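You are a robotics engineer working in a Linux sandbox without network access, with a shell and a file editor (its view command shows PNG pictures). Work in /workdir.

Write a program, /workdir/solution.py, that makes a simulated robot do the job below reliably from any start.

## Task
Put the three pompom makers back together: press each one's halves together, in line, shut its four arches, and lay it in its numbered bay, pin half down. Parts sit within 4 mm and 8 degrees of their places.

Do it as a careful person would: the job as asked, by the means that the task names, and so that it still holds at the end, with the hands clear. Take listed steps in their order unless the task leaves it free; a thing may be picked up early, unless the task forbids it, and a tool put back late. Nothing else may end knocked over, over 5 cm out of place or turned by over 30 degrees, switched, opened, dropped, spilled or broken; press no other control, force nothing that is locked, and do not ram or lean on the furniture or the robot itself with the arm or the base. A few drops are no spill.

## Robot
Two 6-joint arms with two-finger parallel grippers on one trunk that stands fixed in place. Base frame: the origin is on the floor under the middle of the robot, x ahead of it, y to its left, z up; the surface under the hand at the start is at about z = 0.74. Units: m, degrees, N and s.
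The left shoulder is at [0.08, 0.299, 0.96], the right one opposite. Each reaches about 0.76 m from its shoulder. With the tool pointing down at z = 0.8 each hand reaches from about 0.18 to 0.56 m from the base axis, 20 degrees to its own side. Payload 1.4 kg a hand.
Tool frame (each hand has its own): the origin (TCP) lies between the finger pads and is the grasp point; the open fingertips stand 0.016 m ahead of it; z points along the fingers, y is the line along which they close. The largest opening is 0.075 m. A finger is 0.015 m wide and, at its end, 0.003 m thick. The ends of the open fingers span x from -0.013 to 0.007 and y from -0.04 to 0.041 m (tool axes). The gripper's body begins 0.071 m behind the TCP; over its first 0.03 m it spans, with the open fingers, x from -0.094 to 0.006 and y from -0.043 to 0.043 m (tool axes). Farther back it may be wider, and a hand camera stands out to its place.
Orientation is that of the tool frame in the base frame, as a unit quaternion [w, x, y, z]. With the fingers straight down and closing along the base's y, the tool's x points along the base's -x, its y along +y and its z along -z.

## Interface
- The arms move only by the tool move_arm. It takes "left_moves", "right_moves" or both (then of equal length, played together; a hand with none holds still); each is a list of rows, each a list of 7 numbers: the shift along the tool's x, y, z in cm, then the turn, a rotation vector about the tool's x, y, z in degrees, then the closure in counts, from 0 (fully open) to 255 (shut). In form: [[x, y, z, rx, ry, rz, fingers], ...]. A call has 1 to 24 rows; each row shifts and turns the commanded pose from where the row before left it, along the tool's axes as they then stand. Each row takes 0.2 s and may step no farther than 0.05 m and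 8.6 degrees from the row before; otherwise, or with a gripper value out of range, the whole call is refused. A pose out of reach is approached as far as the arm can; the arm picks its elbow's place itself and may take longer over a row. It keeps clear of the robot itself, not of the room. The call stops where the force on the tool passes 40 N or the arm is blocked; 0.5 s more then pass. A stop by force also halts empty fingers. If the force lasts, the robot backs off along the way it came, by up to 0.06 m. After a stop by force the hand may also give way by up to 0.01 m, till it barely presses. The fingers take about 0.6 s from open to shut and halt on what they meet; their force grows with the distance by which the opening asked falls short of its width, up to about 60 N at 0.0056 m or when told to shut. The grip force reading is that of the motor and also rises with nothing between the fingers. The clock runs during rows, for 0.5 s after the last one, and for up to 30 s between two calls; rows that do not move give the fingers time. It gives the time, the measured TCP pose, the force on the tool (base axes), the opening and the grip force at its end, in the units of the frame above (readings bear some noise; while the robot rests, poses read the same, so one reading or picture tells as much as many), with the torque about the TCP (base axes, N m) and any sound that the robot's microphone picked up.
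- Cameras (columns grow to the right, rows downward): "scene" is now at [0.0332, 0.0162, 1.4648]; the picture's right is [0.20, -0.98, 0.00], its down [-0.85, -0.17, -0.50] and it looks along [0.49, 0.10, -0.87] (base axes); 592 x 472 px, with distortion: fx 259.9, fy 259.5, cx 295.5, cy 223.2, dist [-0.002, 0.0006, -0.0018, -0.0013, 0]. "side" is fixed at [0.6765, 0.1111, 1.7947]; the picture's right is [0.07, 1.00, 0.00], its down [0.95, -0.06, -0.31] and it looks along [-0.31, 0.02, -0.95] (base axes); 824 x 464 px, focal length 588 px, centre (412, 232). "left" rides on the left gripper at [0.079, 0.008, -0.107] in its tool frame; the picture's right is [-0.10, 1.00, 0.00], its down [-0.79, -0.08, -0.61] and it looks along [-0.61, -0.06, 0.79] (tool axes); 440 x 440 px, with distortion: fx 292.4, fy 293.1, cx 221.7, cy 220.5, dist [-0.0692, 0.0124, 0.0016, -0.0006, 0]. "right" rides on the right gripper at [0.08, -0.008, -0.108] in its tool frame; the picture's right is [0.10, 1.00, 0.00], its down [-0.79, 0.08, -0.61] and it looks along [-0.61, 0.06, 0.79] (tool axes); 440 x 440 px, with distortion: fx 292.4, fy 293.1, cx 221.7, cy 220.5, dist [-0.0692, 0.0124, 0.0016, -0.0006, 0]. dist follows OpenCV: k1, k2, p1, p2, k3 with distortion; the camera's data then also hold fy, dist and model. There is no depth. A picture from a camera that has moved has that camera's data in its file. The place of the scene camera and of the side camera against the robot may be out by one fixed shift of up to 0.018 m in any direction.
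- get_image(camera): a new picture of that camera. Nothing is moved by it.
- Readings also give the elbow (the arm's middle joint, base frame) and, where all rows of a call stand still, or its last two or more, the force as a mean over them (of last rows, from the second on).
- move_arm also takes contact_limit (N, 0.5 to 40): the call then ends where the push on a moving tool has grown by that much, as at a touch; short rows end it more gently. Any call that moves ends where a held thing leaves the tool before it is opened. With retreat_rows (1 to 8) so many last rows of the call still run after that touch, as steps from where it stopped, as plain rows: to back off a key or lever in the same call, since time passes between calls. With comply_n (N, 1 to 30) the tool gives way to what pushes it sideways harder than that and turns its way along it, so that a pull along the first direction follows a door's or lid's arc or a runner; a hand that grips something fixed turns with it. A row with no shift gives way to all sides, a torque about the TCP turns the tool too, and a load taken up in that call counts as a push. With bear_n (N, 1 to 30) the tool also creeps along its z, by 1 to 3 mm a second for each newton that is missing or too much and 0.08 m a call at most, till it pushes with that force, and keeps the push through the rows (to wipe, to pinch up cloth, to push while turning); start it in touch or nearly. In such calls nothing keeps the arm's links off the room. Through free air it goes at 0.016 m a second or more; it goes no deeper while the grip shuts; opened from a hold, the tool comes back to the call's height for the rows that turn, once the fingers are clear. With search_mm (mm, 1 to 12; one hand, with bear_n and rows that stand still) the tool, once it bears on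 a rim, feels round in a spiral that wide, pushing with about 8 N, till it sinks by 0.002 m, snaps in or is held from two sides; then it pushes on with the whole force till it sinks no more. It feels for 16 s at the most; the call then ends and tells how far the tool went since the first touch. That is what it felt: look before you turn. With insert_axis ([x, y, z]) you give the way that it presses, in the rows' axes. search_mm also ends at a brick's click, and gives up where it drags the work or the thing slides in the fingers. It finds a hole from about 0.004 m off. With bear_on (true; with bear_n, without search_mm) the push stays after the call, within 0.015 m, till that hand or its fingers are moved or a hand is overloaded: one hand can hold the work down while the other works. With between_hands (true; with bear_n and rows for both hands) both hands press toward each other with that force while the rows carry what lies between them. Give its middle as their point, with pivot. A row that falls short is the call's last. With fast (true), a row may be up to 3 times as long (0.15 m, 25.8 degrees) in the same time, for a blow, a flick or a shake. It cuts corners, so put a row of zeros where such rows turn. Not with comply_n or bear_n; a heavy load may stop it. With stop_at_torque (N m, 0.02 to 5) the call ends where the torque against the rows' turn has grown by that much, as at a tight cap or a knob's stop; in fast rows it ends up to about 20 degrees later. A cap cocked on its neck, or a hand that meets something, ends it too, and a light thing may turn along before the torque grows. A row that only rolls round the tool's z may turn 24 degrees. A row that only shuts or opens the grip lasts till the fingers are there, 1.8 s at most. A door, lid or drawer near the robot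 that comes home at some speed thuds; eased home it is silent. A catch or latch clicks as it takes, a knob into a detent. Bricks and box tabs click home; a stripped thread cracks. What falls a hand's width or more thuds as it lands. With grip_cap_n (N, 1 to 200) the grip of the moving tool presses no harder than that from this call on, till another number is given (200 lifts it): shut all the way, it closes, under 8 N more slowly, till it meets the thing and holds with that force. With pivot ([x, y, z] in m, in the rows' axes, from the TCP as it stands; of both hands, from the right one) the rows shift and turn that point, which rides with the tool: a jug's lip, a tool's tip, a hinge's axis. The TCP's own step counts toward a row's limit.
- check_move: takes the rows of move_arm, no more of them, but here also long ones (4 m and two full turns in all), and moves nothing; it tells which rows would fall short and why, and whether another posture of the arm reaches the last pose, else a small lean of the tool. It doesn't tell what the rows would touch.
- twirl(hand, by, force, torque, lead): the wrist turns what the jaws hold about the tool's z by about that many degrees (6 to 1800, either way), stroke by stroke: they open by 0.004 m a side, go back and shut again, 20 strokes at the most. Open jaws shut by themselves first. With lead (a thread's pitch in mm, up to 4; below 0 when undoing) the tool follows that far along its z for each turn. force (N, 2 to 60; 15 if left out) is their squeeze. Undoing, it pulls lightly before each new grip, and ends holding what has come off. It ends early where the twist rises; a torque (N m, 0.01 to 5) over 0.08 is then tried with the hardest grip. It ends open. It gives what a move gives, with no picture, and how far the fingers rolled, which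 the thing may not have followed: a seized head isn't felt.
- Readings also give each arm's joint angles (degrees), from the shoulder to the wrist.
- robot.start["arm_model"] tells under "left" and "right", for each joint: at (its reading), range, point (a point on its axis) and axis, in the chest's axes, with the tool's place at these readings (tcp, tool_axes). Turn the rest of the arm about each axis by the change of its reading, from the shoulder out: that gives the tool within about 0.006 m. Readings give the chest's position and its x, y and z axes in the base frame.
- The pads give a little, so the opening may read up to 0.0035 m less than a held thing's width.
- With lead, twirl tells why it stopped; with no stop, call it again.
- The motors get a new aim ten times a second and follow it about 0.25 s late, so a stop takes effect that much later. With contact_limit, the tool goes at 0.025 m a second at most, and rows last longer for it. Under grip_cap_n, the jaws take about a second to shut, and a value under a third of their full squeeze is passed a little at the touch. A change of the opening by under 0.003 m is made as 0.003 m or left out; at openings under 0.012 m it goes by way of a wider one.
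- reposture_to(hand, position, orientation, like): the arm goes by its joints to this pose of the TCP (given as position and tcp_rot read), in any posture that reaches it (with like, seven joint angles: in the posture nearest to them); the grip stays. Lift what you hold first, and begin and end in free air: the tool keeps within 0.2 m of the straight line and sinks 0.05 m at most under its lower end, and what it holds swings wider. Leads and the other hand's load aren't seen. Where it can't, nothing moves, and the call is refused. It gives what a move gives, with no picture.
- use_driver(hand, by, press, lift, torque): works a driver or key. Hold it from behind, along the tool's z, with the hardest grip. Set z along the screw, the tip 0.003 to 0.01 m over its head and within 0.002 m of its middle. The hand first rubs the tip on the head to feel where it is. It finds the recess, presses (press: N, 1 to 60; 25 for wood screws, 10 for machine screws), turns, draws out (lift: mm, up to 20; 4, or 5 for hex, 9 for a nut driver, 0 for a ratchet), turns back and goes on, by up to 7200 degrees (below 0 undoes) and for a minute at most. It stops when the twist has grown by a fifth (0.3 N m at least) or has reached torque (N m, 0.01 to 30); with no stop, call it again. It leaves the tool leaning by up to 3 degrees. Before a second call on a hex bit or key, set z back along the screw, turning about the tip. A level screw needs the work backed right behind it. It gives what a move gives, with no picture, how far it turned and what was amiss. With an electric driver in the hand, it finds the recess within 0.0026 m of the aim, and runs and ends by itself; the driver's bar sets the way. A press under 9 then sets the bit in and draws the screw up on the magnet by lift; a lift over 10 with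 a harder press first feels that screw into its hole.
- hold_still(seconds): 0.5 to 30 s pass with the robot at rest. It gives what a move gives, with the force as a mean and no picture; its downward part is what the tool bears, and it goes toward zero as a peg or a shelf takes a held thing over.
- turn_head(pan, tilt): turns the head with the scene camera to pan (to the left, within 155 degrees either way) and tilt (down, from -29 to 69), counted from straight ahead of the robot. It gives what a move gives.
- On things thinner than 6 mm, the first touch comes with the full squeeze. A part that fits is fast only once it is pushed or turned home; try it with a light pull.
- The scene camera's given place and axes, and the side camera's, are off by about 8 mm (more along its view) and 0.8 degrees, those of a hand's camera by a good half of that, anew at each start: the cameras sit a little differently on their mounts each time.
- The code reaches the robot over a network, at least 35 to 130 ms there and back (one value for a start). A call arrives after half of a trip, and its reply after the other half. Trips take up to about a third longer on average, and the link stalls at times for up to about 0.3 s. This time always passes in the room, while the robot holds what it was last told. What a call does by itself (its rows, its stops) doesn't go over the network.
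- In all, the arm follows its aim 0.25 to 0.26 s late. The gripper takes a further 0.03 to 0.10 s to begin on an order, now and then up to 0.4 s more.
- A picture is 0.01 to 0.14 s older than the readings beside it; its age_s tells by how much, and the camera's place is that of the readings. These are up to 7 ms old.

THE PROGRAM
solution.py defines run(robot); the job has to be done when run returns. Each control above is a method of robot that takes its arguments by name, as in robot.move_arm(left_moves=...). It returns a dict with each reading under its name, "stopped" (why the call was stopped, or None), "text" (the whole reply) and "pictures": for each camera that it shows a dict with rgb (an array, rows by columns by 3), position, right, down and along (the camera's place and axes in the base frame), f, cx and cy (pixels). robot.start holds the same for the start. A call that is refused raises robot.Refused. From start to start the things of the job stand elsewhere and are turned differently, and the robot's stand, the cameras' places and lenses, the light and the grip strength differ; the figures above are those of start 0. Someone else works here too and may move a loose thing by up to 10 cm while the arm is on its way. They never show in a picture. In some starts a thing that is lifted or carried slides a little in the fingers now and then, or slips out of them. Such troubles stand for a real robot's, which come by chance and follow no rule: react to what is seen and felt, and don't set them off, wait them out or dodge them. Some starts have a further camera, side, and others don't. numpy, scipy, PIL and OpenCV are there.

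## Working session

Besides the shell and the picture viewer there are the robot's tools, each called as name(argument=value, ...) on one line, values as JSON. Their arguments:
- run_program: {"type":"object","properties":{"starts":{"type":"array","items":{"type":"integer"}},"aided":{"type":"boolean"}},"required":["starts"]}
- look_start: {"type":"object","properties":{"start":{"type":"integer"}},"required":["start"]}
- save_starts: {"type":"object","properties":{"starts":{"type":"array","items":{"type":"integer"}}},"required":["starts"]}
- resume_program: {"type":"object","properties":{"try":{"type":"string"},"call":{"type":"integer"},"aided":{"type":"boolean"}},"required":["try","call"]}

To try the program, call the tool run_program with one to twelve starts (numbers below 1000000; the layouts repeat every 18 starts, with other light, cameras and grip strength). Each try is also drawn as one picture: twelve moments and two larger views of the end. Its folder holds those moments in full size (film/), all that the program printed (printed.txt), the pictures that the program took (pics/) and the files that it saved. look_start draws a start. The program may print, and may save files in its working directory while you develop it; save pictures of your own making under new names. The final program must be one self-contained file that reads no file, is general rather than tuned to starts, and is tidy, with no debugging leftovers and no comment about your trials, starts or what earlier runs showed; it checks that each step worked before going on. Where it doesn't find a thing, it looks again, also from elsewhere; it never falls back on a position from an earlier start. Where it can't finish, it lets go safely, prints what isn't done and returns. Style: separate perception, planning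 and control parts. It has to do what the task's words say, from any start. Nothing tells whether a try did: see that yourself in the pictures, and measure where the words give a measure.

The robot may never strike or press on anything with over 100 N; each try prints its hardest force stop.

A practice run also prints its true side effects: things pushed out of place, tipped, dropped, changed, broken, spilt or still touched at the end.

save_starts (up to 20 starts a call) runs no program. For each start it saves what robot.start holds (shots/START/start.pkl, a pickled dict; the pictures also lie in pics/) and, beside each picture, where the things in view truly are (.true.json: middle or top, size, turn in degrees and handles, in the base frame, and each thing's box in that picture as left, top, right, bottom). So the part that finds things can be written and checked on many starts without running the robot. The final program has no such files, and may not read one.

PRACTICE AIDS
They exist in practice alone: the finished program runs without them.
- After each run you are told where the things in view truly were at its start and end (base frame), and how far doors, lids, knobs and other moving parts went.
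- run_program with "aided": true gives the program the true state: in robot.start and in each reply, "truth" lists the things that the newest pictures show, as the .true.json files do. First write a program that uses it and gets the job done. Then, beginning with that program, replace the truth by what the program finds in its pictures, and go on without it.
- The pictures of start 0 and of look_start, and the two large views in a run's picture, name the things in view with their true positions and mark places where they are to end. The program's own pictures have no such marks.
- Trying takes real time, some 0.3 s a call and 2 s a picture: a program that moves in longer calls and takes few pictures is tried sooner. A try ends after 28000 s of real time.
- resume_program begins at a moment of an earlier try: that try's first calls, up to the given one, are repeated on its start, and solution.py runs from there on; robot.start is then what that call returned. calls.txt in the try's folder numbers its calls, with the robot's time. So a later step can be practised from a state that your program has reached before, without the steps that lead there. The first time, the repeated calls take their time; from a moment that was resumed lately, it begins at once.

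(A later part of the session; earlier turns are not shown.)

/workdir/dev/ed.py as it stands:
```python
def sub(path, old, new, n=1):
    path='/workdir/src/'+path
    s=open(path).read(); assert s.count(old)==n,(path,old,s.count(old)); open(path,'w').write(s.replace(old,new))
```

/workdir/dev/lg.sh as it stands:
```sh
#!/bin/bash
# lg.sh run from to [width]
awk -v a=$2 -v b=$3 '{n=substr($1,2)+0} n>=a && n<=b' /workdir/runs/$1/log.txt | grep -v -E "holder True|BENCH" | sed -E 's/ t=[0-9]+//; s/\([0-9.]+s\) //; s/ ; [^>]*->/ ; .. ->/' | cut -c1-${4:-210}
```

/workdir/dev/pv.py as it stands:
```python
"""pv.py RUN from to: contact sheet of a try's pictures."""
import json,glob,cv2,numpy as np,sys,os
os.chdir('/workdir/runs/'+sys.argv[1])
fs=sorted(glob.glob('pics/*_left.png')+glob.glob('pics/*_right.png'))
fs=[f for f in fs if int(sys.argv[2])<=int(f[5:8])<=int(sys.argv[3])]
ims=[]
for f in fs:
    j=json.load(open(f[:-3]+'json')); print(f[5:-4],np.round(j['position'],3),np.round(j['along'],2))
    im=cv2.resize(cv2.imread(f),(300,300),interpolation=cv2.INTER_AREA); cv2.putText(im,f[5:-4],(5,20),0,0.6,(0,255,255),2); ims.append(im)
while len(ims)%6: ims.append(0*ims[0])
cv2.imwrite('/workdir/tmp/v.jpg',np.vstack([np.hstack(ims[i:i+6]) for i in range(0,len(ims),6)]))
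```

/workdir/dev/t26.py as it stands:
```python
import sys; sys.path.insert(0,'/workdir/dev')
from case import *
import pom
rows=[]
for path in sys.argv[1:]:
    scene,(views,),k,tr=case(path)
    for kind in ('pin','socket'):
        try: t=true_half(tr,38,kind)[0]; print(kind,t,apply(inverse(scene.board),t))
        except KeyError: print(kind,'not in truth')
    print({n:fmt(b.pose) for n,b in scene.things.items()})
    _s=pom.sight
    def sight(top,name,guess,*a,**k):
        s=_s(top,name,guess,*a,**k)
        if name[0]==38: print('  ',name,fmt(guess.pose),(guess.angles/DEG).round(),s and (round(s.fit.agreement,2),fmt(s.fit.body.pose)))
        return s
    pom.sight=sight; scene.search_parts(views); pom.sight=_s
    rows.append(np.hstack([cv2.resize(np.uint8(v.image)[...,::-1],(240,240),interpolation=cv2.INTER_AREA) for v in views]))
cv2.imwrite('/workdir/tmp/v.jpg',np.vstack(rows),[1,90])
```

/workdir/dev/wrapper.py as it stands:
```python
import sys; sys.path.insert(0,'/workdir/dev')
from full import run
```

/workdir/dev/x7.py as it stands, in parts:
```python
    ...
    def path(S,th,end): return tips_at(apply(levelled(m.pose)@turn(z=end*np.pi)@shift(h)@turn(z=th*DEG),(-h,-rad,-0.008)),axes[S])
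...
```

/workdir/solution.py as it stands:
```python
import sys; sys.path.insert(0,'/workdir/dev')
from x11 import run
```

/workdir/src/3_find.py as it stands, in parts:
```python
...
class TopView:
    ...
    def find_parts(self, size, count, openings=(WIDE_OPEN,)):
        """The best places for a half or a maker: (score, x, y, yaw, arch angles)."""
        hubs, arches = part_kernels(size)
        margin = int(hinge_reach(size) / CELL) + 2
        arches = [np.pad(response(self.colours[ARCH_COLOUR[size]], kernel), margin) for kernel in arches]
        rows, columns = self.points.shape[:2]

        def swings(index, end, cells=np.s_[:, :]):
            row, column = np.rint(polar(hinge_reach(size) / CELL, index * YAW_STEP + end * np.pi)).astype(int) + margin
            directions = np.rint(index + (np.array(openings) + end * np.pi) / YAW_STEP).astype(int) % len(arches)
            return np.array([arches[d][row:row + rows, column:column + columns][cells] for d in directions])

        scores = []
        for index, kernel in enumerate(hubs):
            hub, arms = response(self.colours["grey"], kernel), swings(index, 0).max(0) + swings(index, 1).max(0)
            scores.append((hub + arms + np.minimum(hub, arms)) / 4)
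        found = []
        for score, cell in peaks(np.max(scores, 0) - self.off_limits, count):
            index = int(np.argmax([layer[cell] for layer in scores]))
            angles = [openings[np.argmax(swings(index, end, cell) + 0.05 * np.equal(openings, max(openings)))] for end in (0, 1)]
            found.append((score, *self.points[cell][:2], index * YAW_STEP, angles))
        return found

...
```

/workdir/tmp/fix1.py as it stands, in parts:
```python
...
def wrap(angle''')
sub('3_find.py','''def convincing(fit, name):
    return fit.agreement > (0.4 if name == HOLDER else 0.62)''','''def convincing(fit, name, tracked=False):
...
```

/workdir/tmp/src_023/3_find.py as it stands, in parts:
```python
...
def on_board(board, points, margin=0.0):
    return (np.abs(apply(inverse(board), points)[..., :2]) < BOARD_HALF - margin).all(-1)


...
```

run_program(starts=[108,174,167], aided=true)

```text
start 108: the program ran to its end; ended at 422 s after 214 calls; force stops 0; side effects: none; picture: runs/042_start108/film.png
truly, at the start (base frame, m): pin half middle [0.386, 0.203, 0.762], turned 8.0 degrees; pin half middle [0.441, 0.498, 0.762], turned -133.0 degrees; pin half middle [0.45, 0.344, 0.762], turned -1.0 degrees; socket half middle [0.346, -0.232, 0.757], turned 98.0 degrees; socket half middle [0.332, 0.008, 0.757], turned -83.0 degrees; socket half middle [0.477, -0.17, 0.757], turned -42.0 degrees; teal second upper arch middle [0.322, 0.073, 0.754], turned to 170.0 degrees (shut 0.0, open 180.0); teal first upper arch middle [0.341, -0.057, 0.754], turned to 168.0 degrees (shut 0.0, open 180.0); work board middle [0.436, 0.07, 0.744], turned -90.0 degrees; white first upper arch middle [0.339, -0.177, 0.754], turned to 166.0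 degrees (shut 0.0, open 180.0); blue second upper arch middle [0.419, -0.121, 0.754], turned to 169.0 degrees (shut 0.0, open 180.0); white second lower arch middle [0.331, 0.195, 0.76], turned to 168.0 degrees (shut 0.0, open 180.0); teal first lower arch middle [0.398, 0.449, 0.76], turned to 170.0 degrees (shut 0.0, open 180.0); blue second lower arch middle [0.374, 0.342, 0.761], turned to 170.0 degrees (shut 0.0, open 180.0); maker holder middle [0.53, 0.067, 0.759], turned -90.0 degrees; white first lower arch middle [0.44, 0.212, 0.76], turned to 172.0 degrees (shut 0.0, open 180.0)
truly, at the end (base frame, m): pin half middle [0.328, 0.045, 0.762], turned 110.0 degrees; pin half middle [0.441, 0.498, 0.762], turned -133.0 degrees; pin half middle [0.45, 0.344, 0.762], turned -1.0 degrees; socket half middle [0.328, 0.045, 0.774], turned 109.0 degrees; socket half middle [0.383, -0.23, 0.757], turned -60.0 degrees; socket half middle [0.477, -0.17, 0.757], turned -42.0 degrees; teal first lower arch middle [0.398, 0.449, 0.76], turned to 170.0 degrees (shut 0.0, open 180.0); blue second lower arch middle [0.374, 0.342, 0.761], turned to 170.0 degrees (shut 0.0, open 180.0); teal first upper arch middle [0.416, -0.286, 0.754], turned to 167.9 degrees (shut 0.0, open 180.0); teal second lower arch middle [0.485, 0.547, 0.76], turned to 169.0 degrees (shut 0.0, open 180.0); pompom kit box middle [0.344, -0.709, 0.758], turned 3.0 degrees; teal second upper arch middle [0.348, -0.174, 0.754], turned to 169.6 degrees (shut 0.0, open 180.0); blue first lower arch middle [0.526, 0.344, 0.761], turned to 168.0 degrees (shut 0.0, open 180.0); white first upper arch middle [0.309, 0.097, 0.771], turned to 170.0 degrees (shut 0.0, open 180.0); white first lower arch middle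 [0.307, 0.096, 0.76], turned to 171.8 degrees (shut 0.0, open 180.0); blue second upper arch middle [0.419, -0.121, 0.754], turned to 169.0 degrees (shut 0.0, open 180.0)
truly, parts that move: teal second upper arch turns from 0 (shut) to 180 (open) degrees: 170 at the start, 169.6 to 170 on the way, 169.6 at the end; teal first upper arch turns from 0 (shut) to 180 (open) degrees: 168 at the start, 167.9 to 168 on the way, 167.9 at the end; white first upper arch turns from 0 (shut) to 180 (open) degrees: 166 at the start, 166 to 170.5 on the way, 170 at the end; blue second upper arch turns from 0 (shut) to 180 (open) degrees: 169 at the start, 169 to 169 on the way, 169 at the end; white second lower arch turns from 0 (shut) to 180 (open) degrees: 168 at the start, 168 to 168 on the way, 168 at the end; teal first lower arch turns from 0 (shut) to 180 (open) degrees: 170 at the start, 170 to 170 on the way, 170 at the end; blue second lower arch turns from 0 (shut) to 180 (open) degrees: 170 at the start, 170 to 170 on the way, 170 at the end; white first lower arch turns from 0 (shut) to 180 (open) degrees: 172 at the start, 171.8 to 172 on the way, 171.8 at the end
#93 Looking again, because the 48 mm socket half is not where it was.
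cpu 92 s, 214 calls

start 174: the program ran to its end; ended at 524 s after 271 calls; force stops 0; side effects: none; picture: runs/042_start174/film.png
truly, at the start (base frame, m): pin half middle [0.465, 0.092, 0.762], turned -120.0 degrees; pin half middle [0.559, 0.473, 0.76], turned 35.0 degrees; pin half middle [0.481, 0.273, 0.762], turned -120.0 degrees; socket half middle [0.486, -0.415, 0.757], turned 22.0 degrees; socket half middle [0.464, -0.343, 0.757], turned -179.0 degrees; socket half middle [0.611, -0.244, 0.757], turned 19.0 degrees; white second upper arch middle [0.436, -0.437, 0.754], turned to 171.0 degrees (shut 0.0, open 180.0); teal first upper arch middle [0.399, -0.345, 0.754], turned to 168.0 degrees (shut 0.0, open 180.0); teal second lower arch middle [0.506, 0.434, 0.765], turned to 169.0 degrees (shut 0.0, open 180.0); blue second lower arch middle [0.516, 0.34, 0.761], turned to 170.0 degrees (shut 0.0, open 180.0); blue first lower arch middle [0.444, 0.207, 0.761], turned to 168.0 degrees (shut 0.0, open 180.0); white first upper arch middle [0.538, -0.395, 0.754], turned to 166.0 degrees (shut 0.0, open 180.0); teal second upper arch middle [0.529, -0.339, 0.754], turned to 170.0 degrees (shut 0.0, open 180.0); teal first lower arch middle [0.611, 0.511, 0.751], turned to 170.0 degrees (shut 0.0, open 180.0); blue second upper arch middle [0.54, -0.27, 0.754], turned to 169.0 degrees (shut 0.0, open 180.0); pompom kit box middle [0.444, -0.759, 0.758], turned 3.0 degrees
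truly, at the end (base frame, m): pin half middle [0.446, -0.036, 0.762], turned 126.0 degrees; pin half middle [0.559, 0.473, 0.76], turned 35.0 degrees; pin half middle [0.481, 0.273, 0.762], turned -120.0 degrees; socket half middle [0.446, -0.036, 0.774], turned -53.0 degrees; socket half middle [0.464, -0.343, 0.757], turned -179.0 degrees; socket half middle [0.611, -0.244, 0.757], turned 19.0 degrees; teal first upper arch middle [0.399, -0.345, 0.754], turned to 168.0 degrees (shut 0.0, open 180.0); teal second lower arch middle [0.506, 0.434, 0.765], turned to 169.0 degrees (shut 0.0, open 180.0); blue second lower arch middle [0.516, 0.34, 0.761], turned to 170.0 degrees (shut 0.0, open 180.0); teal second upper arch middle [0.529, -0.339, 0.754], turned to 170.0 degrees (shut 0.0, open 180.0); blue first lower arch middle [0.444, 0.207, 0.761], turned to 168.0 degrees (shut 0.0, open 180.0); blue second upper arch middle [0.54, -0.27, 0.754], turned to 169.0 degrees (shut 0.0, open 180.0); pompom kit box middle [0.444, -0.759, 0.758], turned 3.0 degrees; teal first lower arch middle [0.611, 0.511, 0.751], turned to 170.0 degrees (shut 0.0, open 180.0)
truly, parts that move: white second upper arch turns from 0 (shut) to 180 (open) degrees: 171 at the start, 170.8 to 171 on the way, 170.8 at the end; teal first upper arch turns from 0 (shut) to 180 (open) degrees: 168 at the start, 168 to 168 on the way, 168 at the end; teal second lower arch turns from 0 (shut) to 180 (open) degrees: 169 at the start, 169 to 169 on the way, 169 at the end; blue second lower arch turns from 0 (shut) to 180 (open) degrees: 170 at the start, 170 to 170 on the way, 170 at the end; blue first lower arch turns from 0 (shut) to 180 (open) degrees: 168 at the start, 168 to 168 on the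 way, 168 at the end; white first upper arch turns from 0 (shut) to 180 (open) degrees: 166 at the start, 164.8 to 166 on the way, 164.8 at the end; teal second upper arch turns from 0 (shut) to 180 (open) degrees: 170 at the start, 170 to 170 on the way, 170 at the end; teal first lower arch turns from 0 (shut) to 180 (open) degrees: 170 at the start, 170 to 170 on the way, 170 at the end
#94 Looking again, because the 38 mm pin half is not where it was.
#119 Looking again, because the 38 mm pin half is not where it was.
#158 Looking again, because the 38 mm pin half is not in the fingers as it should be.
cpu 128 s, 271 calls

start 167: the program ran to its end; ended at 280 s after 152 calls; force stops 0; side effects: none; picture: runs/042_start167/film.png
truly, at the start (base frame, m): pin half middle [0.283, 0.133, 0.762], turned 125.0 degrees; pin half middle [0.38, 0.453, 0.762], turned 154.0 degrees; pin half middle [0.416, 0.329, 0.762], turned -16.0 degrees; socket half middle [0.444, -0.372, 0.757], turned 157.0 degrees; socket half middle [0.405, -0.15, 0.757], turned -10.0 degrees; socket half middle [0.34, -0.259, 0.757], turned 177.0 degrees; white first lower arch middle [0.25, 0.177, 0.76], turned to 172.0 degrees (shut 0.0, open 180.0); blue second lower arch middle [0.342, 0.347, 0.761], turned to 170.0 degrees (shut 0.0, open 180.0); white first upper arch middle [0.394, -0.35, 0.754], turned to 166.0 degrees (shut 0.0, open 180.0); white second lower arch middle [0.315, 0.088, 0.76], turned to 168.0 degrees (shut 0.0, open 180.0); blue first upper arch middle [0.264, -0.258, 0.754], turned to 170.0 degrees (shut 0.0, open 180.0); blue first lower arch middle [0.489, 0.31, 0.761], turned to 168.0 degrees (shut 0.0, open 180.0); blue second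 upper arch middle [0.416, -0.261, 0.754], turned to 169.0 degrees (shut 0.0, open 180.0); white second upper arch middle [0.495, -0.392, 0.754], turned to 171.0 degrees (shut 0.0, open 180.0); teal second lower arch middle [0.439, 0.426, 0.76], turned to 169.0 degrees (shut 0.0, open 180.0); teal first lower arch middle [0.32, 0.48, 0.76], turned to 170.0 degrees (shut 0.0, open 180.0)
truly, at the end (base frame, m): pin half middle [0.329, 0.085, 0.762], turned 94.0 degrees; pin half middle [0.38, 0.453, 0.762], turned 154.0 degrees; pin half middle [0.416, 0.329, 0.762], turned -16.0 degrees; socket half middle [0.329, 0.085, 0.774], turned -85.0 degrees; socket half middle [0.405, -0.15, 0.757], turned -10.0 degrees; socket half middle [0.34, -0.259, 0.757], turned 177.0 degrees; teal first lower arch middle [0.32, 0.48, 0.76], turned to 170.0 degrees (shut 0.0, open 180.0); blue second lower arch middle [0.342, 0.347, 0.761], turned to 170.0 degrees (shut 0.0, open 180.0); teal second lower arch middle [0.439, 0.426, 0.76], turned to 169.0 degrees (shut 0.0, open 180.0); blue first upper arch middle [0.264, -0.258, 0.754], turned to 170.0 degrees (shut 0.0, open 180.0); blue second upper arch middle [0.416, -0.261, 0.754], turned to 169.0 degrees (shut 0.0, open 180.0); blue first lower arch middle [0.489, 0.31, 0.761], turned to 168.0 degrees (shut 0.0, open 180.0); pompom kit box middle [0.294, -0.759, 0.758], turned 3.0 degrees; white second upper arch middle [0.322, 0.14, 0.771], turned to 171.4 degrees (shut 0.0, open 180.0); white first lower arch middle [0.323, 0.14, 0.76], turned to 171.9 degrees (shut 0.0, open 180.0); teal second upper arch middle [0.34, -0.141, 0.754], turned to 170.0 degrees (shut 0.0, open 180.0)
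truly, parts that move: white first lower arch turns from 0 (shut) to 180 (open) degrees: 172 at the start, 171.9 to 172 on the way, 171.9 at the end; blue second lower arch turns from 0 (shut) to 180 (open) degrees: 170 at the start, 170 to 170 on the way, 170 at the end; white first upper arch turns from 0 (shut) to 180 (open) degrees: 166 at the start, 166 to 166 on the way, 166 at the end; white second lower arch turns from 0 (shut) to 180 (open) degrees: 168 at the start, 166.5 to 169.2 on the way, 169.2 at the end; blue first upper arch turns from 0 (shut) to 180 (open) degrees: 170 at the start, 170 to 170 on the way, 170 at the end; blue first lower arch turns from 0 (shut) to 180 (open) degrees: 168 at the start, 168 to 168 on the way, 168 at the end; blue second upper arch turns from 0 (shut) to 180 (open) degrees: 169 at the start, 169 to 169 on the way, 169 at the end; white second upper arch turns from 0 (shut) to 180 (open) degrees: 171 at the start, 171 to 171.6 on the way, 171.4 at the end
cpu 53 s, 152 calls
```

```bash
cd /workdir; export OMP_NUM_THREADS=1; ls runs/042_start174 | head -50; dev/lg.sh 042_start174 88 160 190 | grep -v "move_arm" | head -70
```

```text
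_t.jpg
c074_search_holder.pkl
c076_search_holder.pkl
c083_search_holder.pkl
c085_search_holder.pkl
c089_search_parts.pkl
c092_locate.pkl
c094_locate.pkl
c099_search_holder.pkl
c101_search_holder.pkl
c108_search_holder.pkl
c110_search_holder.pkl
c114_search_parts.pkl
c117_locate.pkl
c119_locate.pkl
c124_search_holder.pkl
c126_search_holder.pkl
c133_search_holder.pkl
c135_search_holder.pkl
c139_search_parts.pkl
c142_locate.pkl
c144_locate.pkl
c158_see_load.pkl
c170_search_holder.pkl
c172_search_holder.pkl
c179_search_holder.pkl
c181_search_holder.pkl
c185_search_parts.pkl
c188_locate.pkl
c190_locate.pkl
c200_see_load.pkl
c203_see_load.pkl
c210_locate.pkl
c214_locate.pkl
c216_locate.pkl
c225_see_load.pkl
c227_see_load.pkl
c234_locate.pkl
c236_locate.pkl
c238_locate.pkl
c245_see_load.pkl
c247_locate.pkl
c249_see_over.pkl
c254_see_over.pkl
c259_still_lies.pkl
c260_see_load.pkl
c268_locate.pkl
calls.txt
calls_full.txt
film
#89 SURVEY 16 fits [0.93, 0.93, 0.93, 0.87, 0.56, 0.59, 0.61, 0.71, 0.84, 0.83, 0.82, 0.05, 0.67, 0.44, 0.74, 0.63]
#89     H (621.8,16.6,1.1 yaw -0.2 tilt 0.1) [] lm8 chi 0.9/0.6 err [-8.15 -0.4   1.14] -0 tt0
#89     p58 (472.2,274.0,16.8 yaw 59.6 tilt 0.3) [170. 168.] lm2 chi 0.6/0.3 err [-8.48  0.99  0.81] -0 tt0
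#89     s58 (603.8,-243.7,-1.3 yaw 18.5 tilt 1.0) [170. 169.] lm2 chi 0.6/0.2 err [-7.16  0.   -1.28] -1 tt0
#89     p48 (549.8,474.2,16.6 yaw 35.1 tilt 10.3) [170. 169.] lm2 chi 12.4/0.2 err [-8.84  1.5   2.57] 0 tt10
#89     s48 (456.9,-342.7,-1.5 yaw 1.0 tilt 3.5) [170. 168.] lm2 chi 2.1/0.1 err [-7.05  0.29 -1.54] 0 tt0
#89     p38 (477.4,531.6,8.7 yaw 28.8 tilt 3.3) [ 10. 173.] -- err [-8.59 -0.07  1.69] -1 tt0
#89     s38 (567.0,-453.5,-3.7 yaw 7.4 tilt 4.6) [157. 170.] -- err [-15.71   4.52   5.31] -3 tt0
#89 ROUTE p38 left cost 5.3 pitch 10 head -60 True (477.4,531.6,8.7 yaw 28.8 tilt 3.3) -> (425.5,-39.0,16.0 yaw 110.0 tilt 0.0)
#92  locate l p38 0.82[0.7 2.2 0.4 | -1.7 -2.4 1.6] -> (478.1,533.7,9.1 yaw 30.4 tilt 0.7) [  9. 172.] -- err [-7.89  2.08  2.07] 0 tt0
#94  locate l p38 FAILED 0.62[-0.4 0.6 1.4 | -1.2 -0.8 0.2] ; .. -> (478.1,533.7,9.1 yaw 30.4 tilt 0.7) [  9. 172.] -- err [-7.89  2.08  2.07] 0 tt0
#94 !!! Looking again, because the 38 mm pin half is not where it was.
#114 SURVEY 8 fits [0.93, 0.93, 0.93, 0.87, 0.81, 0.81, 0.83, 0.13]
#114     H (620.9,16.6,0.9 yaw -0.3 tilt 0.1) [] lm12 chi 0.7/0.8 err [-9.09 -0.44  0.92] -0 tt0
#114     p58 (471.4,273.4,16.6 yaw 59.5 tilt 0.2) [170. 168.] lm3 chi 0.5/0.2 err [-9.24  0.39  0.6 ] -0 tt0
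#114     s58 (603.2,-243.3,-1.1 yaw 18.3 tilt 1.0) [170. 169.] lm3 chi 0.6/0.3 err [-7.81  0.37 -1.08] -1 tt0
#114     p48 (549.7,473.3,15.4 yaw 35.0 tilt 10.4) [170. 169.] lm3 chi 12.4/0.3 err [-9.    0.62  1.4 ] 0 tt10
#114     s48 (456.5,-341.7,-0.9 yaw 0.6 tilt 3.5) [171. 168.] lm3 chi 2.1/0.3 err [-7.51  1.32 -0.92] -0 tt0
#114     p38 (477.0,532.1,8.5 yaw 30.0 tilt 0.3) [ 18. 172.] -- err [-9.01  0.44  1.48] 0 tt0
#114     s38 (567.7,-454.1,-2.5 yaw 9.8 tilt 4.4) [160. 172.] -- err [-14.95   3.9    6.49] -0 tt0
#114 ROUTE p38 left cost 5.3 pitch 10 head -60 True (477.0,532.1,8.5 yaw 30.0 tilt 0.3) -> (425.5,-39.0,16.0 yaw 110.0 tilt 0.0)
#117  locate l p38 0.74[1.2 0.3 1.3 | 1.6 -0.2 0.4] ; .. -> (478.2,532.4,9.8 yaw 30.4 tilt 1.9) [ 22. 171.] -- err [-7.8   0.71  2.76] 0 tt0
#119  locate l p38 FAILED 0.58[0.9 -1.8 0.9 | -0.2 0.2 -0.4] ; .. -> (478.2,532.4,9.8 yaw 30.4 tilt 1.9) [ 22. 171.] -- err [-7.8   0.71  2.76] 0 tt0
#119 !!! Looking again, because the 38 mm pin half is not where it was.
#139 SURVEY 7 fits [0.93, 0.93, 0.94, 0.87, 0.82, 0.82, 0.91]
#139     H (620.5,16.9,0.9 yaw -0.1 tilt 0.2) [] lm16 chi 0.9/0.3 err [-9.47 -0.13  0.93] -0 tt0
#139     p58 (471.5,273.7,16.5 yaw 59.4 tilt 0.2) [170. 168.] lm4 chi 0.4/0.3 err [-9.12  0.67  0.52] -1 tt0
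#139     s58 (602.0,-242.3,-0.5 yaw 18.3 tilt 1.3) [170. 169.] lm4 chi 0.9/0.4 err [-8.99  1.41 -0.47] -1 tt0
#139     p48 (549.3,473.2,14.9 yaw 35.2 tilt 10.6) [170. 168.] lm4 chi 15.2/2.5 err [-9.36  0.58  0.85] 0 tt10
#139     s48 (456.4,-342.1,-1.8 yaw 0.9 tilt 0.2) [170. 169.] lm4 chi 0.8/0.3 err [-7.62  0.85 -1.84] -0 tt0
#139     p38 (478.3,533.9,5.9 yaw 30.3 tilt 0.5) [ 22. 172.] -- err [-7.67  2.27 -1.1 ] 0 tt0
#139     s38 (569.2,-454.6,-2.5 yaw 10.3 tilt 5.4) [161. 172.] -- err [-13.52   3.44   6.5 ] 0 tt0
#139 ROUTE p38 left cost 5.6 pitch 20 head -0 True (478.3,533.9,5.9 yaw 30.3 tilt 0.5) -> (425.5,-64.0,16.0 yaw -70.0 tilt 0.0)
#142  locate l p38 0.82[3.6 3.3 -2.9 | 1.0 0.0 0.1] -> (481.9,537.2,3.0 yaw 30.4 tilt 1.3) [ 21. 172.] -- err [-4.08  5.54 -4.01] 0 tt0
#144  locate l p38 0.15[15.5 15.2 -22.7 | 0.5 -3.3 -2.7] ; .. -> (478.0,534.7,9.8 yaw 30.1 tilt 0.9) [ 21. 172.] -- err [-8.02  3.01  2.78] 0 tt0
#156  shut l gap 8.1
#158  load l p38 FAILED 0.29[2.5 0.2 0.1 | 0.7 -1.4 -0.4] ; 0.09[2.0 -4.7 4.2 | -12.1 -7.0 -5.9] ; 0.01[-10.0 -6.4 14.7 | -25.4 1.3 0.9] gap 8.1 err [-9.27  0.47  3.58] 0 tt1
#158 !!! Looking again, because the 38 mm pin half is not in the fingers as it should be.
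```

```bash
cd /workdir; export OMP_NUM_THREADS=1; cat > tmp/e.py <<'E'
import sys; sys.path.insert(0,'/workdir/dev')
from ed import sub
sub('3_find.py','''            angles = [openings[np.argmax(swings(index, end, cell) + 0.05 * np.equal(openings, max(openings)))] for end in (0, 1)]
''','''            liking = np.equal(openings, max(openings)) * (0.05 if on_board(self.board, self.points[cell]) else 1)
            angles = [openings[np.argmax(swings(index, end, cell) + liking)] for end in (0, 1)]
''')
E
python tmp/e.py; python dev/build.py; python dev/t26.py runs/042_start174/c089_search_parts.pkl 2>&1 | cut -c1-200;  python dev/pv.py 042_start174 90 158
```

```text
pin [0.49 0.53 0.76] [-0.05  0.5   0.01]
socket [ 0.58 -0.46  0.74] [ 0.04 -0.49 -0.01]
{(0, 'holder'): '(621.8,16.6,1.1 yaw -0.2 tilt 0.1)', (58, 'pin'): '(470.3,274.1,15.9 yaw 60.6 tilt 1.3)', (58, 'socket'): '(605.3,-242.4,-0.4 yaw 19.2 tilt 0.9)', (48, 'pin'): '(548.7,475.5,15.8 yaw 
   (38, 'pin') (558.0,-452.0,11.0 yaw 5.0 tilt 0.0) [169. 169.] (0.71, '(580.0,-457.5,13.7 yaw 7.1 tilt 3.7)')
   (38, 'socket') (558.0,-452.0,-5.0 yaw 5.0 tilt 0.0) [169. 169.] (0.84, '(567.0,-453.6,-3.7 yaw 7.4 tilt 4.5)')
   (38, 'pin') (466.0,526.0,11.0 yaw 35.0 tilt 0.0) [169. 169.] (0.94, '(478.2,533.8,6.3 yaw 30.5 tilt 0.0)')
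   (38, 'socket') (466.0,526.0,-5.0 yaw 35.0 tilt 0.0) [169. 169.] None
093_left [0.252 0.02  1.082] [ 0.76 -0.05 -0.64]
095_left [0.286 0.185 1.078] [ 0.71 -0.04 -0.7 ]
098_left [0.286 0.349 1.078] [ 0.71 -0.03 -0.7 ]
100_left [0.285 0.452 1.077] [ 0.71 -0.02 -0.71]
104_right [0.202 0.037 1.072] [ 0.82  0.06 -0.57]
106_right [ 0.258 -0.124  1.092] [ 0.72  0.07 -0.69]
109_right [ 0.291 -0.283  1.091] [ 0.67  0.08 -0.74]
111_right [ 0.29  -0.385  1.089] [ 0.67  0.09 -0.73]
115_left [0.393 0.591 0.945] [ 0.62 -0.36 -0.69]
117_left [0.39  0.592 0.885] [ 0.65 -0.38 -0.66]
123_left [0.254 0.021 1.082] [ 0.77 -0.05 -0.64]
126_left [0.286 0.184 1.08 ] [ 0.71 -0.05 -0.7 ]
128_left [0.287 0.351 1.079] [ 0.71 -0.03 -0.71]
130_left [0.287 0.453 1.078] [ 0.7  -0.02 -0.71]
134_right [0.203 0.036 1.076] [ 0.82  0.06 -0.57]
136_right [ 0.262 -0.125  1.092] [ 0.73  0.08 -0.68]
138_right [ 0.29  -0.285  1.09 ] [ 0.67  0.08 -0.74]
141_right [ 0.292 -0.385  1.092] [ 0.68  0.08 -0.73]
145_left [0.384 0.597 0.939] [ 0.65 -0.38 -0.66]
147_left [0.392 0.591 0.886] [ 0.65 -0.38 -0.66]
153_left [0.255 0.013 1.081] [ 0.76 -0.06 -0.64]
155_left [0.289 0.185 1.079] [ 0.71  0.04 -0.7 ]
158_left [0.288 0.36  1.078] [ 0.71 -0.02 -0.7 ]
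```

View /workdir/tmp/v.jpg

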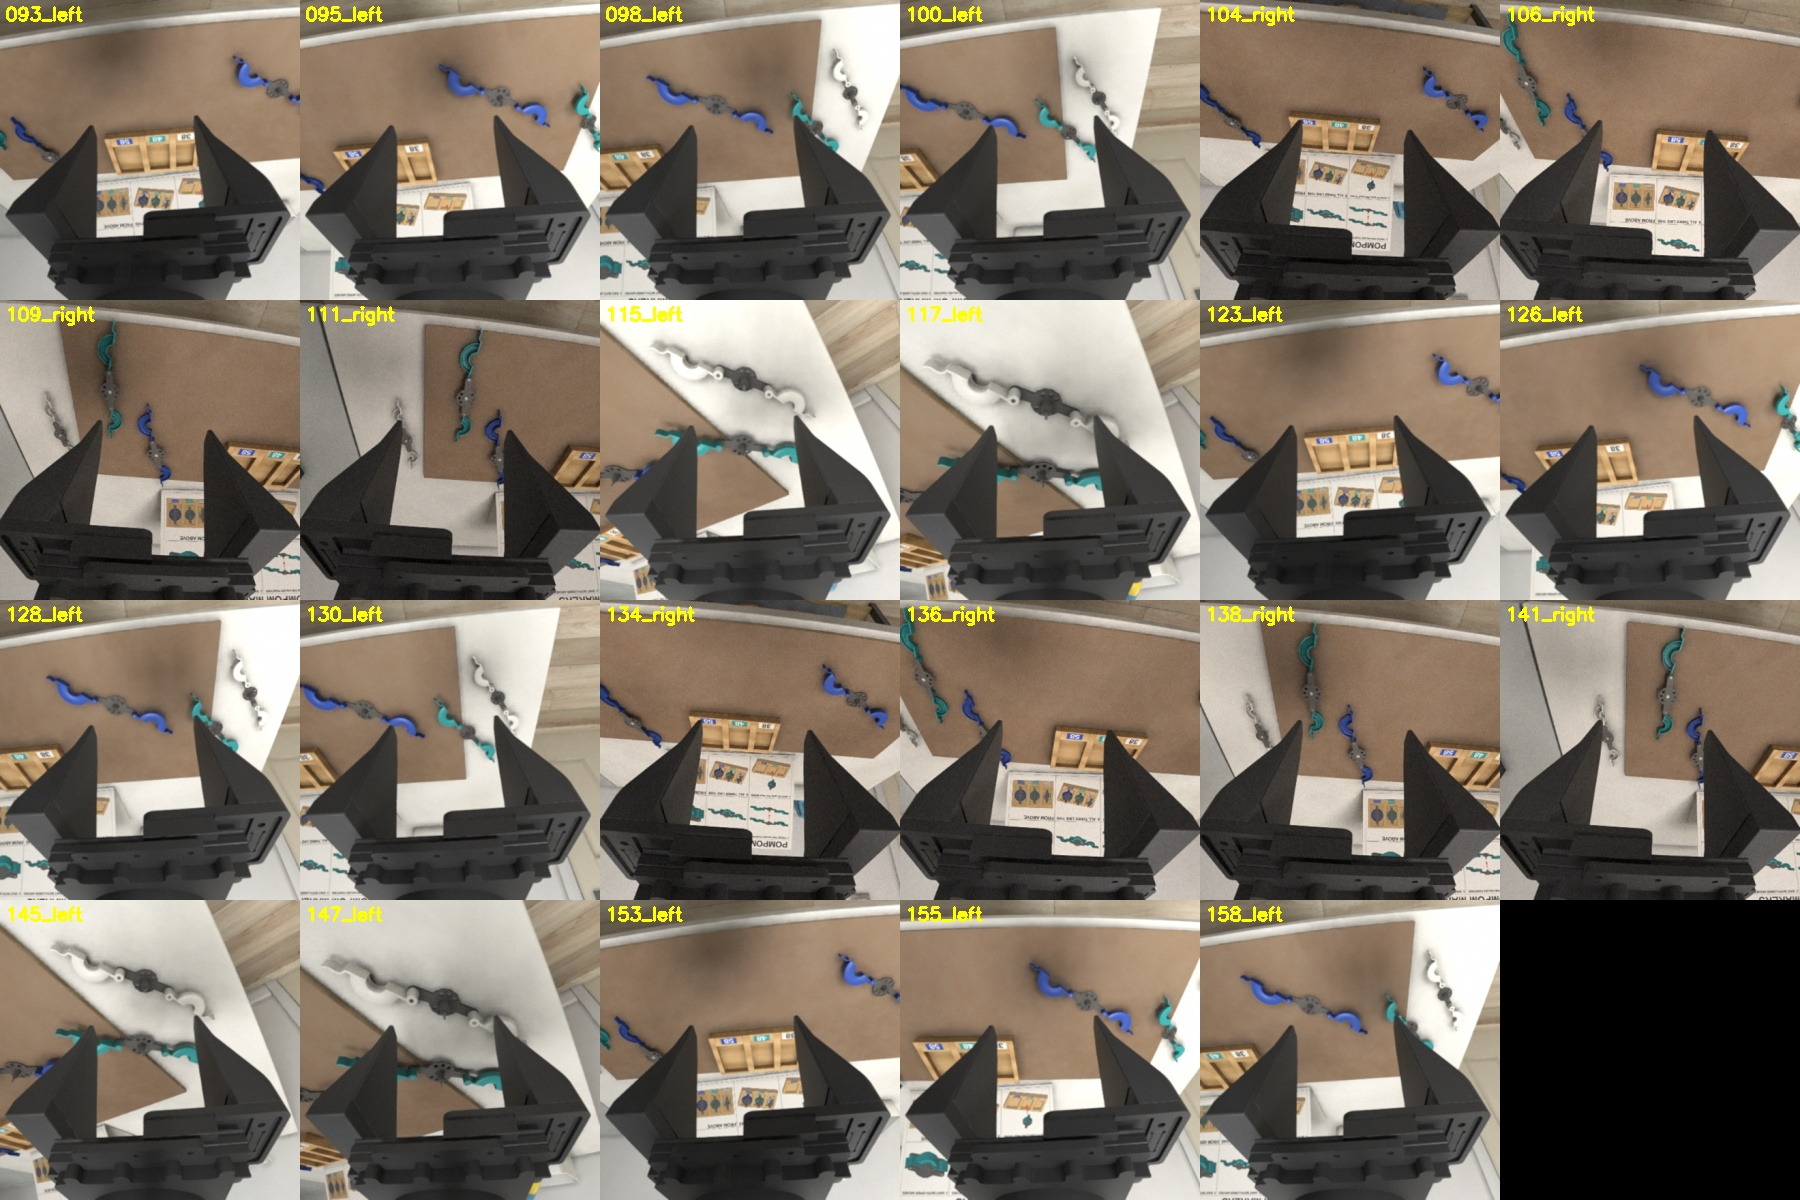

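```bash
cd /workdir; cp dev/wrapper.py solution.py
```

```text
(no output)
```

run_program(starts=[1010,1008,142,144], aided=true)

```text
start 1010: the program ran to its end; ended at 1002 s after 526 calls; force stops 0; side effects: none; picture: runs/043_start1010/film.png
truly, at the start (base frame, m): pin half middle [0.37, 0.116, 0.762], turned 16.0 degrees; pin half middle [0.409, 0.299, 0.762], turned 18.0 degrees; pin half middle [0.39, 0.206, 0.762], turned 174.0 degrees; socket half middle [0.38, -0.526, 0.755], turned 125.0 degrees; socket half middle [0.302, -0.108, 0.757], turned -121.0 degrees; socket half middle [0.339, -0.368, 0.757], turned 8.0 degrees; teal first upper arch middle [0.269, -0.165, 0.754], turned to 168.0 degrees (shut 0.0, open 180.0); blue first lower arch middle [0.314, 0.213, 0.761], turned to 168.0 degrees (shut 0.0, open 180.0); teal second upper arch middle [0.334, -0.051, 0.754], turned to 170.0 degrees (shut 0.0, open 180.0); white second lower arch middle [0.317, 0.101, 0.76], turned to 168.0 degrees (shut 0.0, open 180.0); work board middle [0.386, -0.08, 0.744], turned -90.0 degrees; teal second lower arch middle [0.347, 0.277, 0.76], turned to 169.0 degrees (shut 0.0, open 180.0); white first lower arch middle [0.422, 0.133, 0.76], turned to 172.0 degrees (shut 0.0, open 180.0); maker holder middle [0.48, -0.083, 0.759], turned -90.0 degrees; blue second lower arch middle [0.466, 0.201, 0.761], turned to 170.0 degrees (shut 0.0, open 180.0); teal first lower arch middle [0.47, 0.321, 0.76], turned to 170.0 degrees (shut 0.0, open 180.0)
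truly, at the end (base frame, m): pin half middle [0.491, -0.009, 0.77], turned -180.0 degrees; pin half middle [0.489, -0.072, 0.77], turned -1.0 degrees; pin half middle [0.488, -0.147, 0.77], turned 179.0 degrees; socket half middle [0.491, -0.009, 0.782], turned 0.0 degrees; socket half middle [0.489, -0.072, 0.782], turned 179.0 degrees; socket half middle [0.488, -0.147, 0.782], turned 180.0 degrees; pompom kit box middle [0.294, -0.859, 0.758], turned 3.0 degrees
truly, parts that move: teal first upper arch turns from 0 (shut) to 180 (open) degrees: 168 at the start, -0 to 168.1 on the way, 0 at the end; blue first lower arch turns from 0 (shut) to 180 (open) degrees: 168 at the start, -0 to 168 on the way, 0 at the end; teal second upper arch turns from 0 (shut) to 180 (open) degrees: 170 at the start, -0 to 170 on the way, 0 at the end; white second lower arch turns from 0 (shut) to 180 (open) degrees: 168 at the start, -0 to 168 on the way, 0 at the end; teal second lower arch turns from 0 (shut) to 180 (open) degrees: 169 at the start, -0 to 169 on the way, 0 at the end; white first lower arch turns from 0 (shut) to 180 (open) degrees: 172 at the start, -0 to 172 on the way, 0 at the end; blue second lower arch turns from 0 (shut) to 180 (open) degrees: 170 at the start, -0 to 170 on the way, -0 at the end; teal first lower arch turns from 0 (shut) to 180 (open) degrees: 170 at the start, -0 to 170 on the way, 0 at the end
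#526 The 38 mm maker lies shut in its bay.
#526 The 48 mm maker lies shut in its bay.
#526 The 58 mm maker lies shut in its bay.
cpu 168 s, 526 calls, 879 s real, clock 1002, rss 372 MB

start 1008: the program ran to its end; ended at 1250 s after 654 calls; force stops 0; side effects: none; picture: runs/043_start1008/film.png
truly, at the start (base frame, m): pin half middle [0.386, 0.203, 0.762], turned 8.0 degrees; pin half middle [0.441, 0.498, 0.762], turned -133.0 degrees; pin half middle [0.45, 0.344, 0.762], turned -1.0 degrees; socket half middle [0.346, -0.232, 0.757], turned 98.0 degrees; socket half middle [0.332, 0.008, 0.757], turned -83.0 degrees; socket half middle [0.477, -0.17, 0.757], turned -42.0 degrees; white second upper arch middle [0.355, -0.286, 0.754], turned to 171.0 degrees (shut 0.0, open 180.0); teal first lower arch middle [0.398, 0.449, 0.76], turned to 170.0 degrees (shut 0.0, open 180.0); white first upper arch middle [0.339, -0.177, 0.754], turned to 166.0 degrees (shut 0.0, open 180.0); blue second lower arch middle [0.374, 0.342, 0.761], turned to 170.0 degrees (shut 0.0, open 180.0); blue first upper arch middle [0.535, -0.218, 0.754], turned to 170.0 degrees (shut 0.0, open 180.0); teal second lower arch middle [0.485, 0.547, 0.76], turned to 169.0 degrees (shut 0.0, open 180.0); blue second upper arch middle [0.419, -0.121, 0.754], turned to 169.0 degrees (shut 0.0, open 180.0); pompom kit box middle [0.344, -0.709, 0.758], turned 3.0 degrees; teal first upper arch middle [0.341, -0.057, 0.754], turned to 168.0 degrees (shut 0.0, open 180.0); white second lower arch middle [0.331, 0.195, 0.76], turned to 168.0 degrees (shut 0.0, open 180.0)
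truly, at the end (base frame, m): pin half middle [0.539, 0.141, 0.77], turned -1.0 degrees; pin half middle [0.538, 0.078, 0.77], turned 0.0 degrees; pin half middle [0.539, 0.003, 0.77], turned 0.0 degrees; socket half middle [0.539, 0.141, 0.782], turned 180.0 degrees; socket half middle [0.538, 0.078, 0.782], turned 0.0 degrees; socket half middle [0.539, 0.003, 0.782], turned -1.0 degrees; pompom kit box middle [0.344, -0.709, 0.758], turned 3.0 degrees
truly, parts that move: white second upper arch turns from 0 (shut) to 180 (open) degrees: 171 at the start, -0 to 171 on the way, 0 at the end; teal first lower arch turns from 0 (shut) to 180 (open) degrees: 170 at the start, -0 to 170 on the way, 0 at the end; white first upper arch turns from 0 (shut) to 180 (open) degrees: 166 at the start, 0 to 166 on the way, 0 at the end; blue second lower arch turns from 0 (shut) to 180 (open) degrees: 170 at the start, -0 to 170.1 on the way, 0 at the end; blue first upper arch turns from 0 (shut) to 180 (open) degrees: 170 at the start, -0 to 170 on the way, 0 at the end; teal second lower arch turns from 0 (shut) to 180 (open) degrees: 169 at the start, -0 to 169.1 on the way, 0 at the end; blue second upper arch turns from 0 (shut) to 180 (open) degrees: 169 at the start, 0 to 169 on the way, 0 at the end; teal first upper arch turns from 0 (shut) to 180 (open) degrees: 168 at the start, -0 to 168.2 on the way, 0 at the end
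#331 Looking again, because a place is out of reach.
#380 Looking again, because a place is out of reach.
#429 Looking again, because a place is out of reach.
#654 The 38 mm maker lies shut in its bay.
#654 The 48 mm maker lies shut in its bay.
#654 The 58 mm maker lies shut in its bay.
cpu 182 s, 654 calls, 1073 s real, clock 1250, rss 364 MB

start 142: the program ran to its end; ended at 1059 s after 547 calls; force stops 0; side effects: none; picture: runs/043_start142/film.png
truly, at the start (base frame, m): pin half middle [0.357, 0.108, 0.762], turned -23.0 degrees; pin half middle [0.381, 0.517, 0.761], turned -148.0 degrees; pin half middle [0.393, 0.231, 0.762], turned -174.0 degrees; socket half middle [0.484, -0.33, 0.757], turned -163.0 degrees; socket half middle [0.338, -0.089, 0.757], turned -121.0 degrees; socket half middle [0.483, -0.232, 0.757], turned 17.0 degrees; blue first lower arch middle [0.318, 0.221, 0.761], turned to 168.0 degrees (shut 0.0, open 180.0); white second lower arch middle [0.306, 0.129, 0.76], turned to 168.0 degrees (shut 0.0, open 180.0); blue second lower arch middle [0.468, 0.242, 0.761], turned to 170.0 degrees (shut 0.0, open 180.0); white first lower arch middle [0.408, 0.088, 0.76], turned to 172.0 degrees (shut 0.0, open 180.0); white first upper arch middle [0.431, -0.345, 0.754], turned to 166.0 degrees (shut 0.0, open 180.0); work board middle [0.436, 0.07, 0.744], turned -90.0 degrees; blue second upper arch middle [0.411, -0.256, 0.754], turned to 169.0 degrees (shut 0.0, open 180.0); maker holder middle [0.53, 0.067, 0.759], turned -90.0 degrees; teal first lower arch middle [0.327, 0.48, 0.767], turned to 170.0 degrees (shut 0.0, open 180.0); teal second upper arch middle [0.37, -0.032, 0.754], turned to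 170.0 degrees (shut 0.0, open 180.0)
truly, at the end (base frame, m): pin half middle [0.538, 0.142, 0.77], turned 0.0 degrees; pin half middle [0.538, 0.078, 0.77], turned 0.0 degrees; pin half middle [0.541, 0.004, 0.77], turned 180.0 degrees; socket half middle [0.538, 0.142, 0.782], turned 0.0 degrees; socket half middle [0.538, 0.078, 0.782], turned 0.0 degrees; socket half middle [0.541, 0.004, 0.782], turned 0.0 degrees; pompom kit box middle [0.344, -0.709, 0.758], turned 3.0 degrees
truly, parts that move: blue first lower arch turns from 0 (shut) to 180 (open) degrees: 168 at the start, -0 to 168 on the way, 0 at the end; white second lower arch turns from 0 (shut) to 180 (open) degrees: 168 at the start, -0 to 168 on the way, 0 at the end; blue second lower arch turns from 0 (shut) to 180 (open) degrees: 170 at the start, -0 to 170 on the way, 0 at the end; white first lower arch turns from 0 (shut) to 180 (open) degrees: 172 at the start, -0 to 172 on the way, 0 at the end; white first upper arch turns from 0 (shut) to 180 (open) degrees: 166 at the start, -0 to 166 on the way, 0 at the end; blue second upper arch turns from 0 (shut) to 180 (open) degrees: 169 at the start, -0 to 169.7 on the way, 0 at the end; teal first lower arch turns from 0 (shut) to 180 (open) degrees: 170 at the start, -0 to 170 on the way, 0 at the end; teal second upper arch turns from 0 (shut) to 180 (open) degrees: 170 at the start, -0 to 170.1 on the way, 0 at the end
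#547 The 38 mm maker lies shut in its bay.
#547 The 48 mm maker lies shut in its bay.
#547 The 58 mm maker lies shut in its bay.
cpu 158 s, 547 calls, 918 s real, clock 1059, rss 338 MB

start 144: the program ran to its end; ended at 1007 s after 534 calls; force stops 0; side effects: none; picture: runs/043_start144/film.png
truly, at the start (base frame, m): pin half middle [0.386, 0.203, 0.762], turned 8.0 degrees; pin half middle [0.441, 0.498, 0.762], turned -133.0 degrees; pin half middle [0.45, 0.344, 0.762], turned -1.0 degrees; socket half middle [0.346, -0.232, 0.757], turned 98.0 degrees; socket half middle [0.332, 0.008, 0.757], turned -83.0 degrees; socket half middle [0.477, -0.17, 0.757], turned -42.0 degrees; teal second upper arch middle [0.322, 0.073, 0.754], turned to 170.0 degrees (shut 0.0, open 180.0); teal first upper arch middle [0.341, -0.057, 0.754], turned to 168.0 degrees (shut 0.0, open 180.0); white first upper arch middle [0.339, -0.177, 0.754], turned to 166.0 degrees (shut 0.0, open 180.0); work board middle [0.436, 0.07, 0.744], turned -90.0 degrees; blue second upper arch middle [0.419, -0.121, 0.754], turned to 169.0 degrees (shut 0.0, open 180.0); white second lower arch middle [0.331, 0.195, 0.76], turned to 168.0 degrees (shut 0.0, open 180.0); blue second lower arch middle [0.374, 0.342, 0.761], turned to 170.0 degrees (shut 0.0, open 180.0); white first lower arch middle [0.44, 0.212, 0.76], turned to 172.0 degrees (shut 0.0, open 180.0); teal first lower arch middle [0.398, 0.449, 0.76], turned to 170.0 degrees (shut 0.0, open 180.0); maker holder middle [0.53, 0.067, 0.759], turned -90.0 degrees
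truly, at the end (base frame, m): pin half middle [0.541, 0.141, 0.77], turned 0.0 degrees; pin half middle [0.54, 0.077, 0.77], turned 1.0 degrees; pin half middle [0.537, 0.004, 0.77], turned 0.0 degrees; socket half middle [0.541, 0.141, 0.782], turned -180.0 degrees; socket half middle [0.54, 0.077, 0.782], turned 0.0 degrees; socket half middle [0.537, 0.004, 0.782], turned 0.0 degrees; pompom kit box middle [0.344, -0.709, 0.758], turned 3.0 degrees
truly, parts that move: teal second upper arch turns from 0 (shut) to 180 (open) degrees: 170 at the start, -0 to 170 on the way, 0 at the end; teal first upper arch turns from 0 (shut) to 180 (open) degrees: 168 at the start, -0 to 168 on the way, 0 at the end; white first upper arch turns from 0 (shut) to 180 (open) degrees: 166 at the start, 0 to 166 on the way, 0 at the end; blue second upper arch turns from 0 (shut) to 180 (open) degrees: 169 at the start, 0 to 169 on the way, -0 at the end; white second lower arch turns from 0 (shut) to 180 (open) degrees: 168 at the start, -0 to 168 on the way, 0 at the end; blue second lower arch turns from 0 (shut) to 180 (open) degrees: 170 at the start, -0 to 170 on the way, 0 at the end; white first lower arch turns from 0 (shut) to 180 (open) degrees: 172 at the start, -0 to 172 on the way, 0 at the end; teal first lower arch turns from 0 (shut) to 180 (open) degrees: 170 at the start, 0 to 170 on the way, 0 at the end
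#208 Looking again, because the 38 mm pin half is not where it was.
#534 The 38 mm maker lies shut in its bay.
#534 The 48 mm maker lies shut in its bay.
#534 The 58 mm maker lies shut in its bay.
cpu 187 s, 534 calls, 927 s real, clock 1007, rss 375 MB
```

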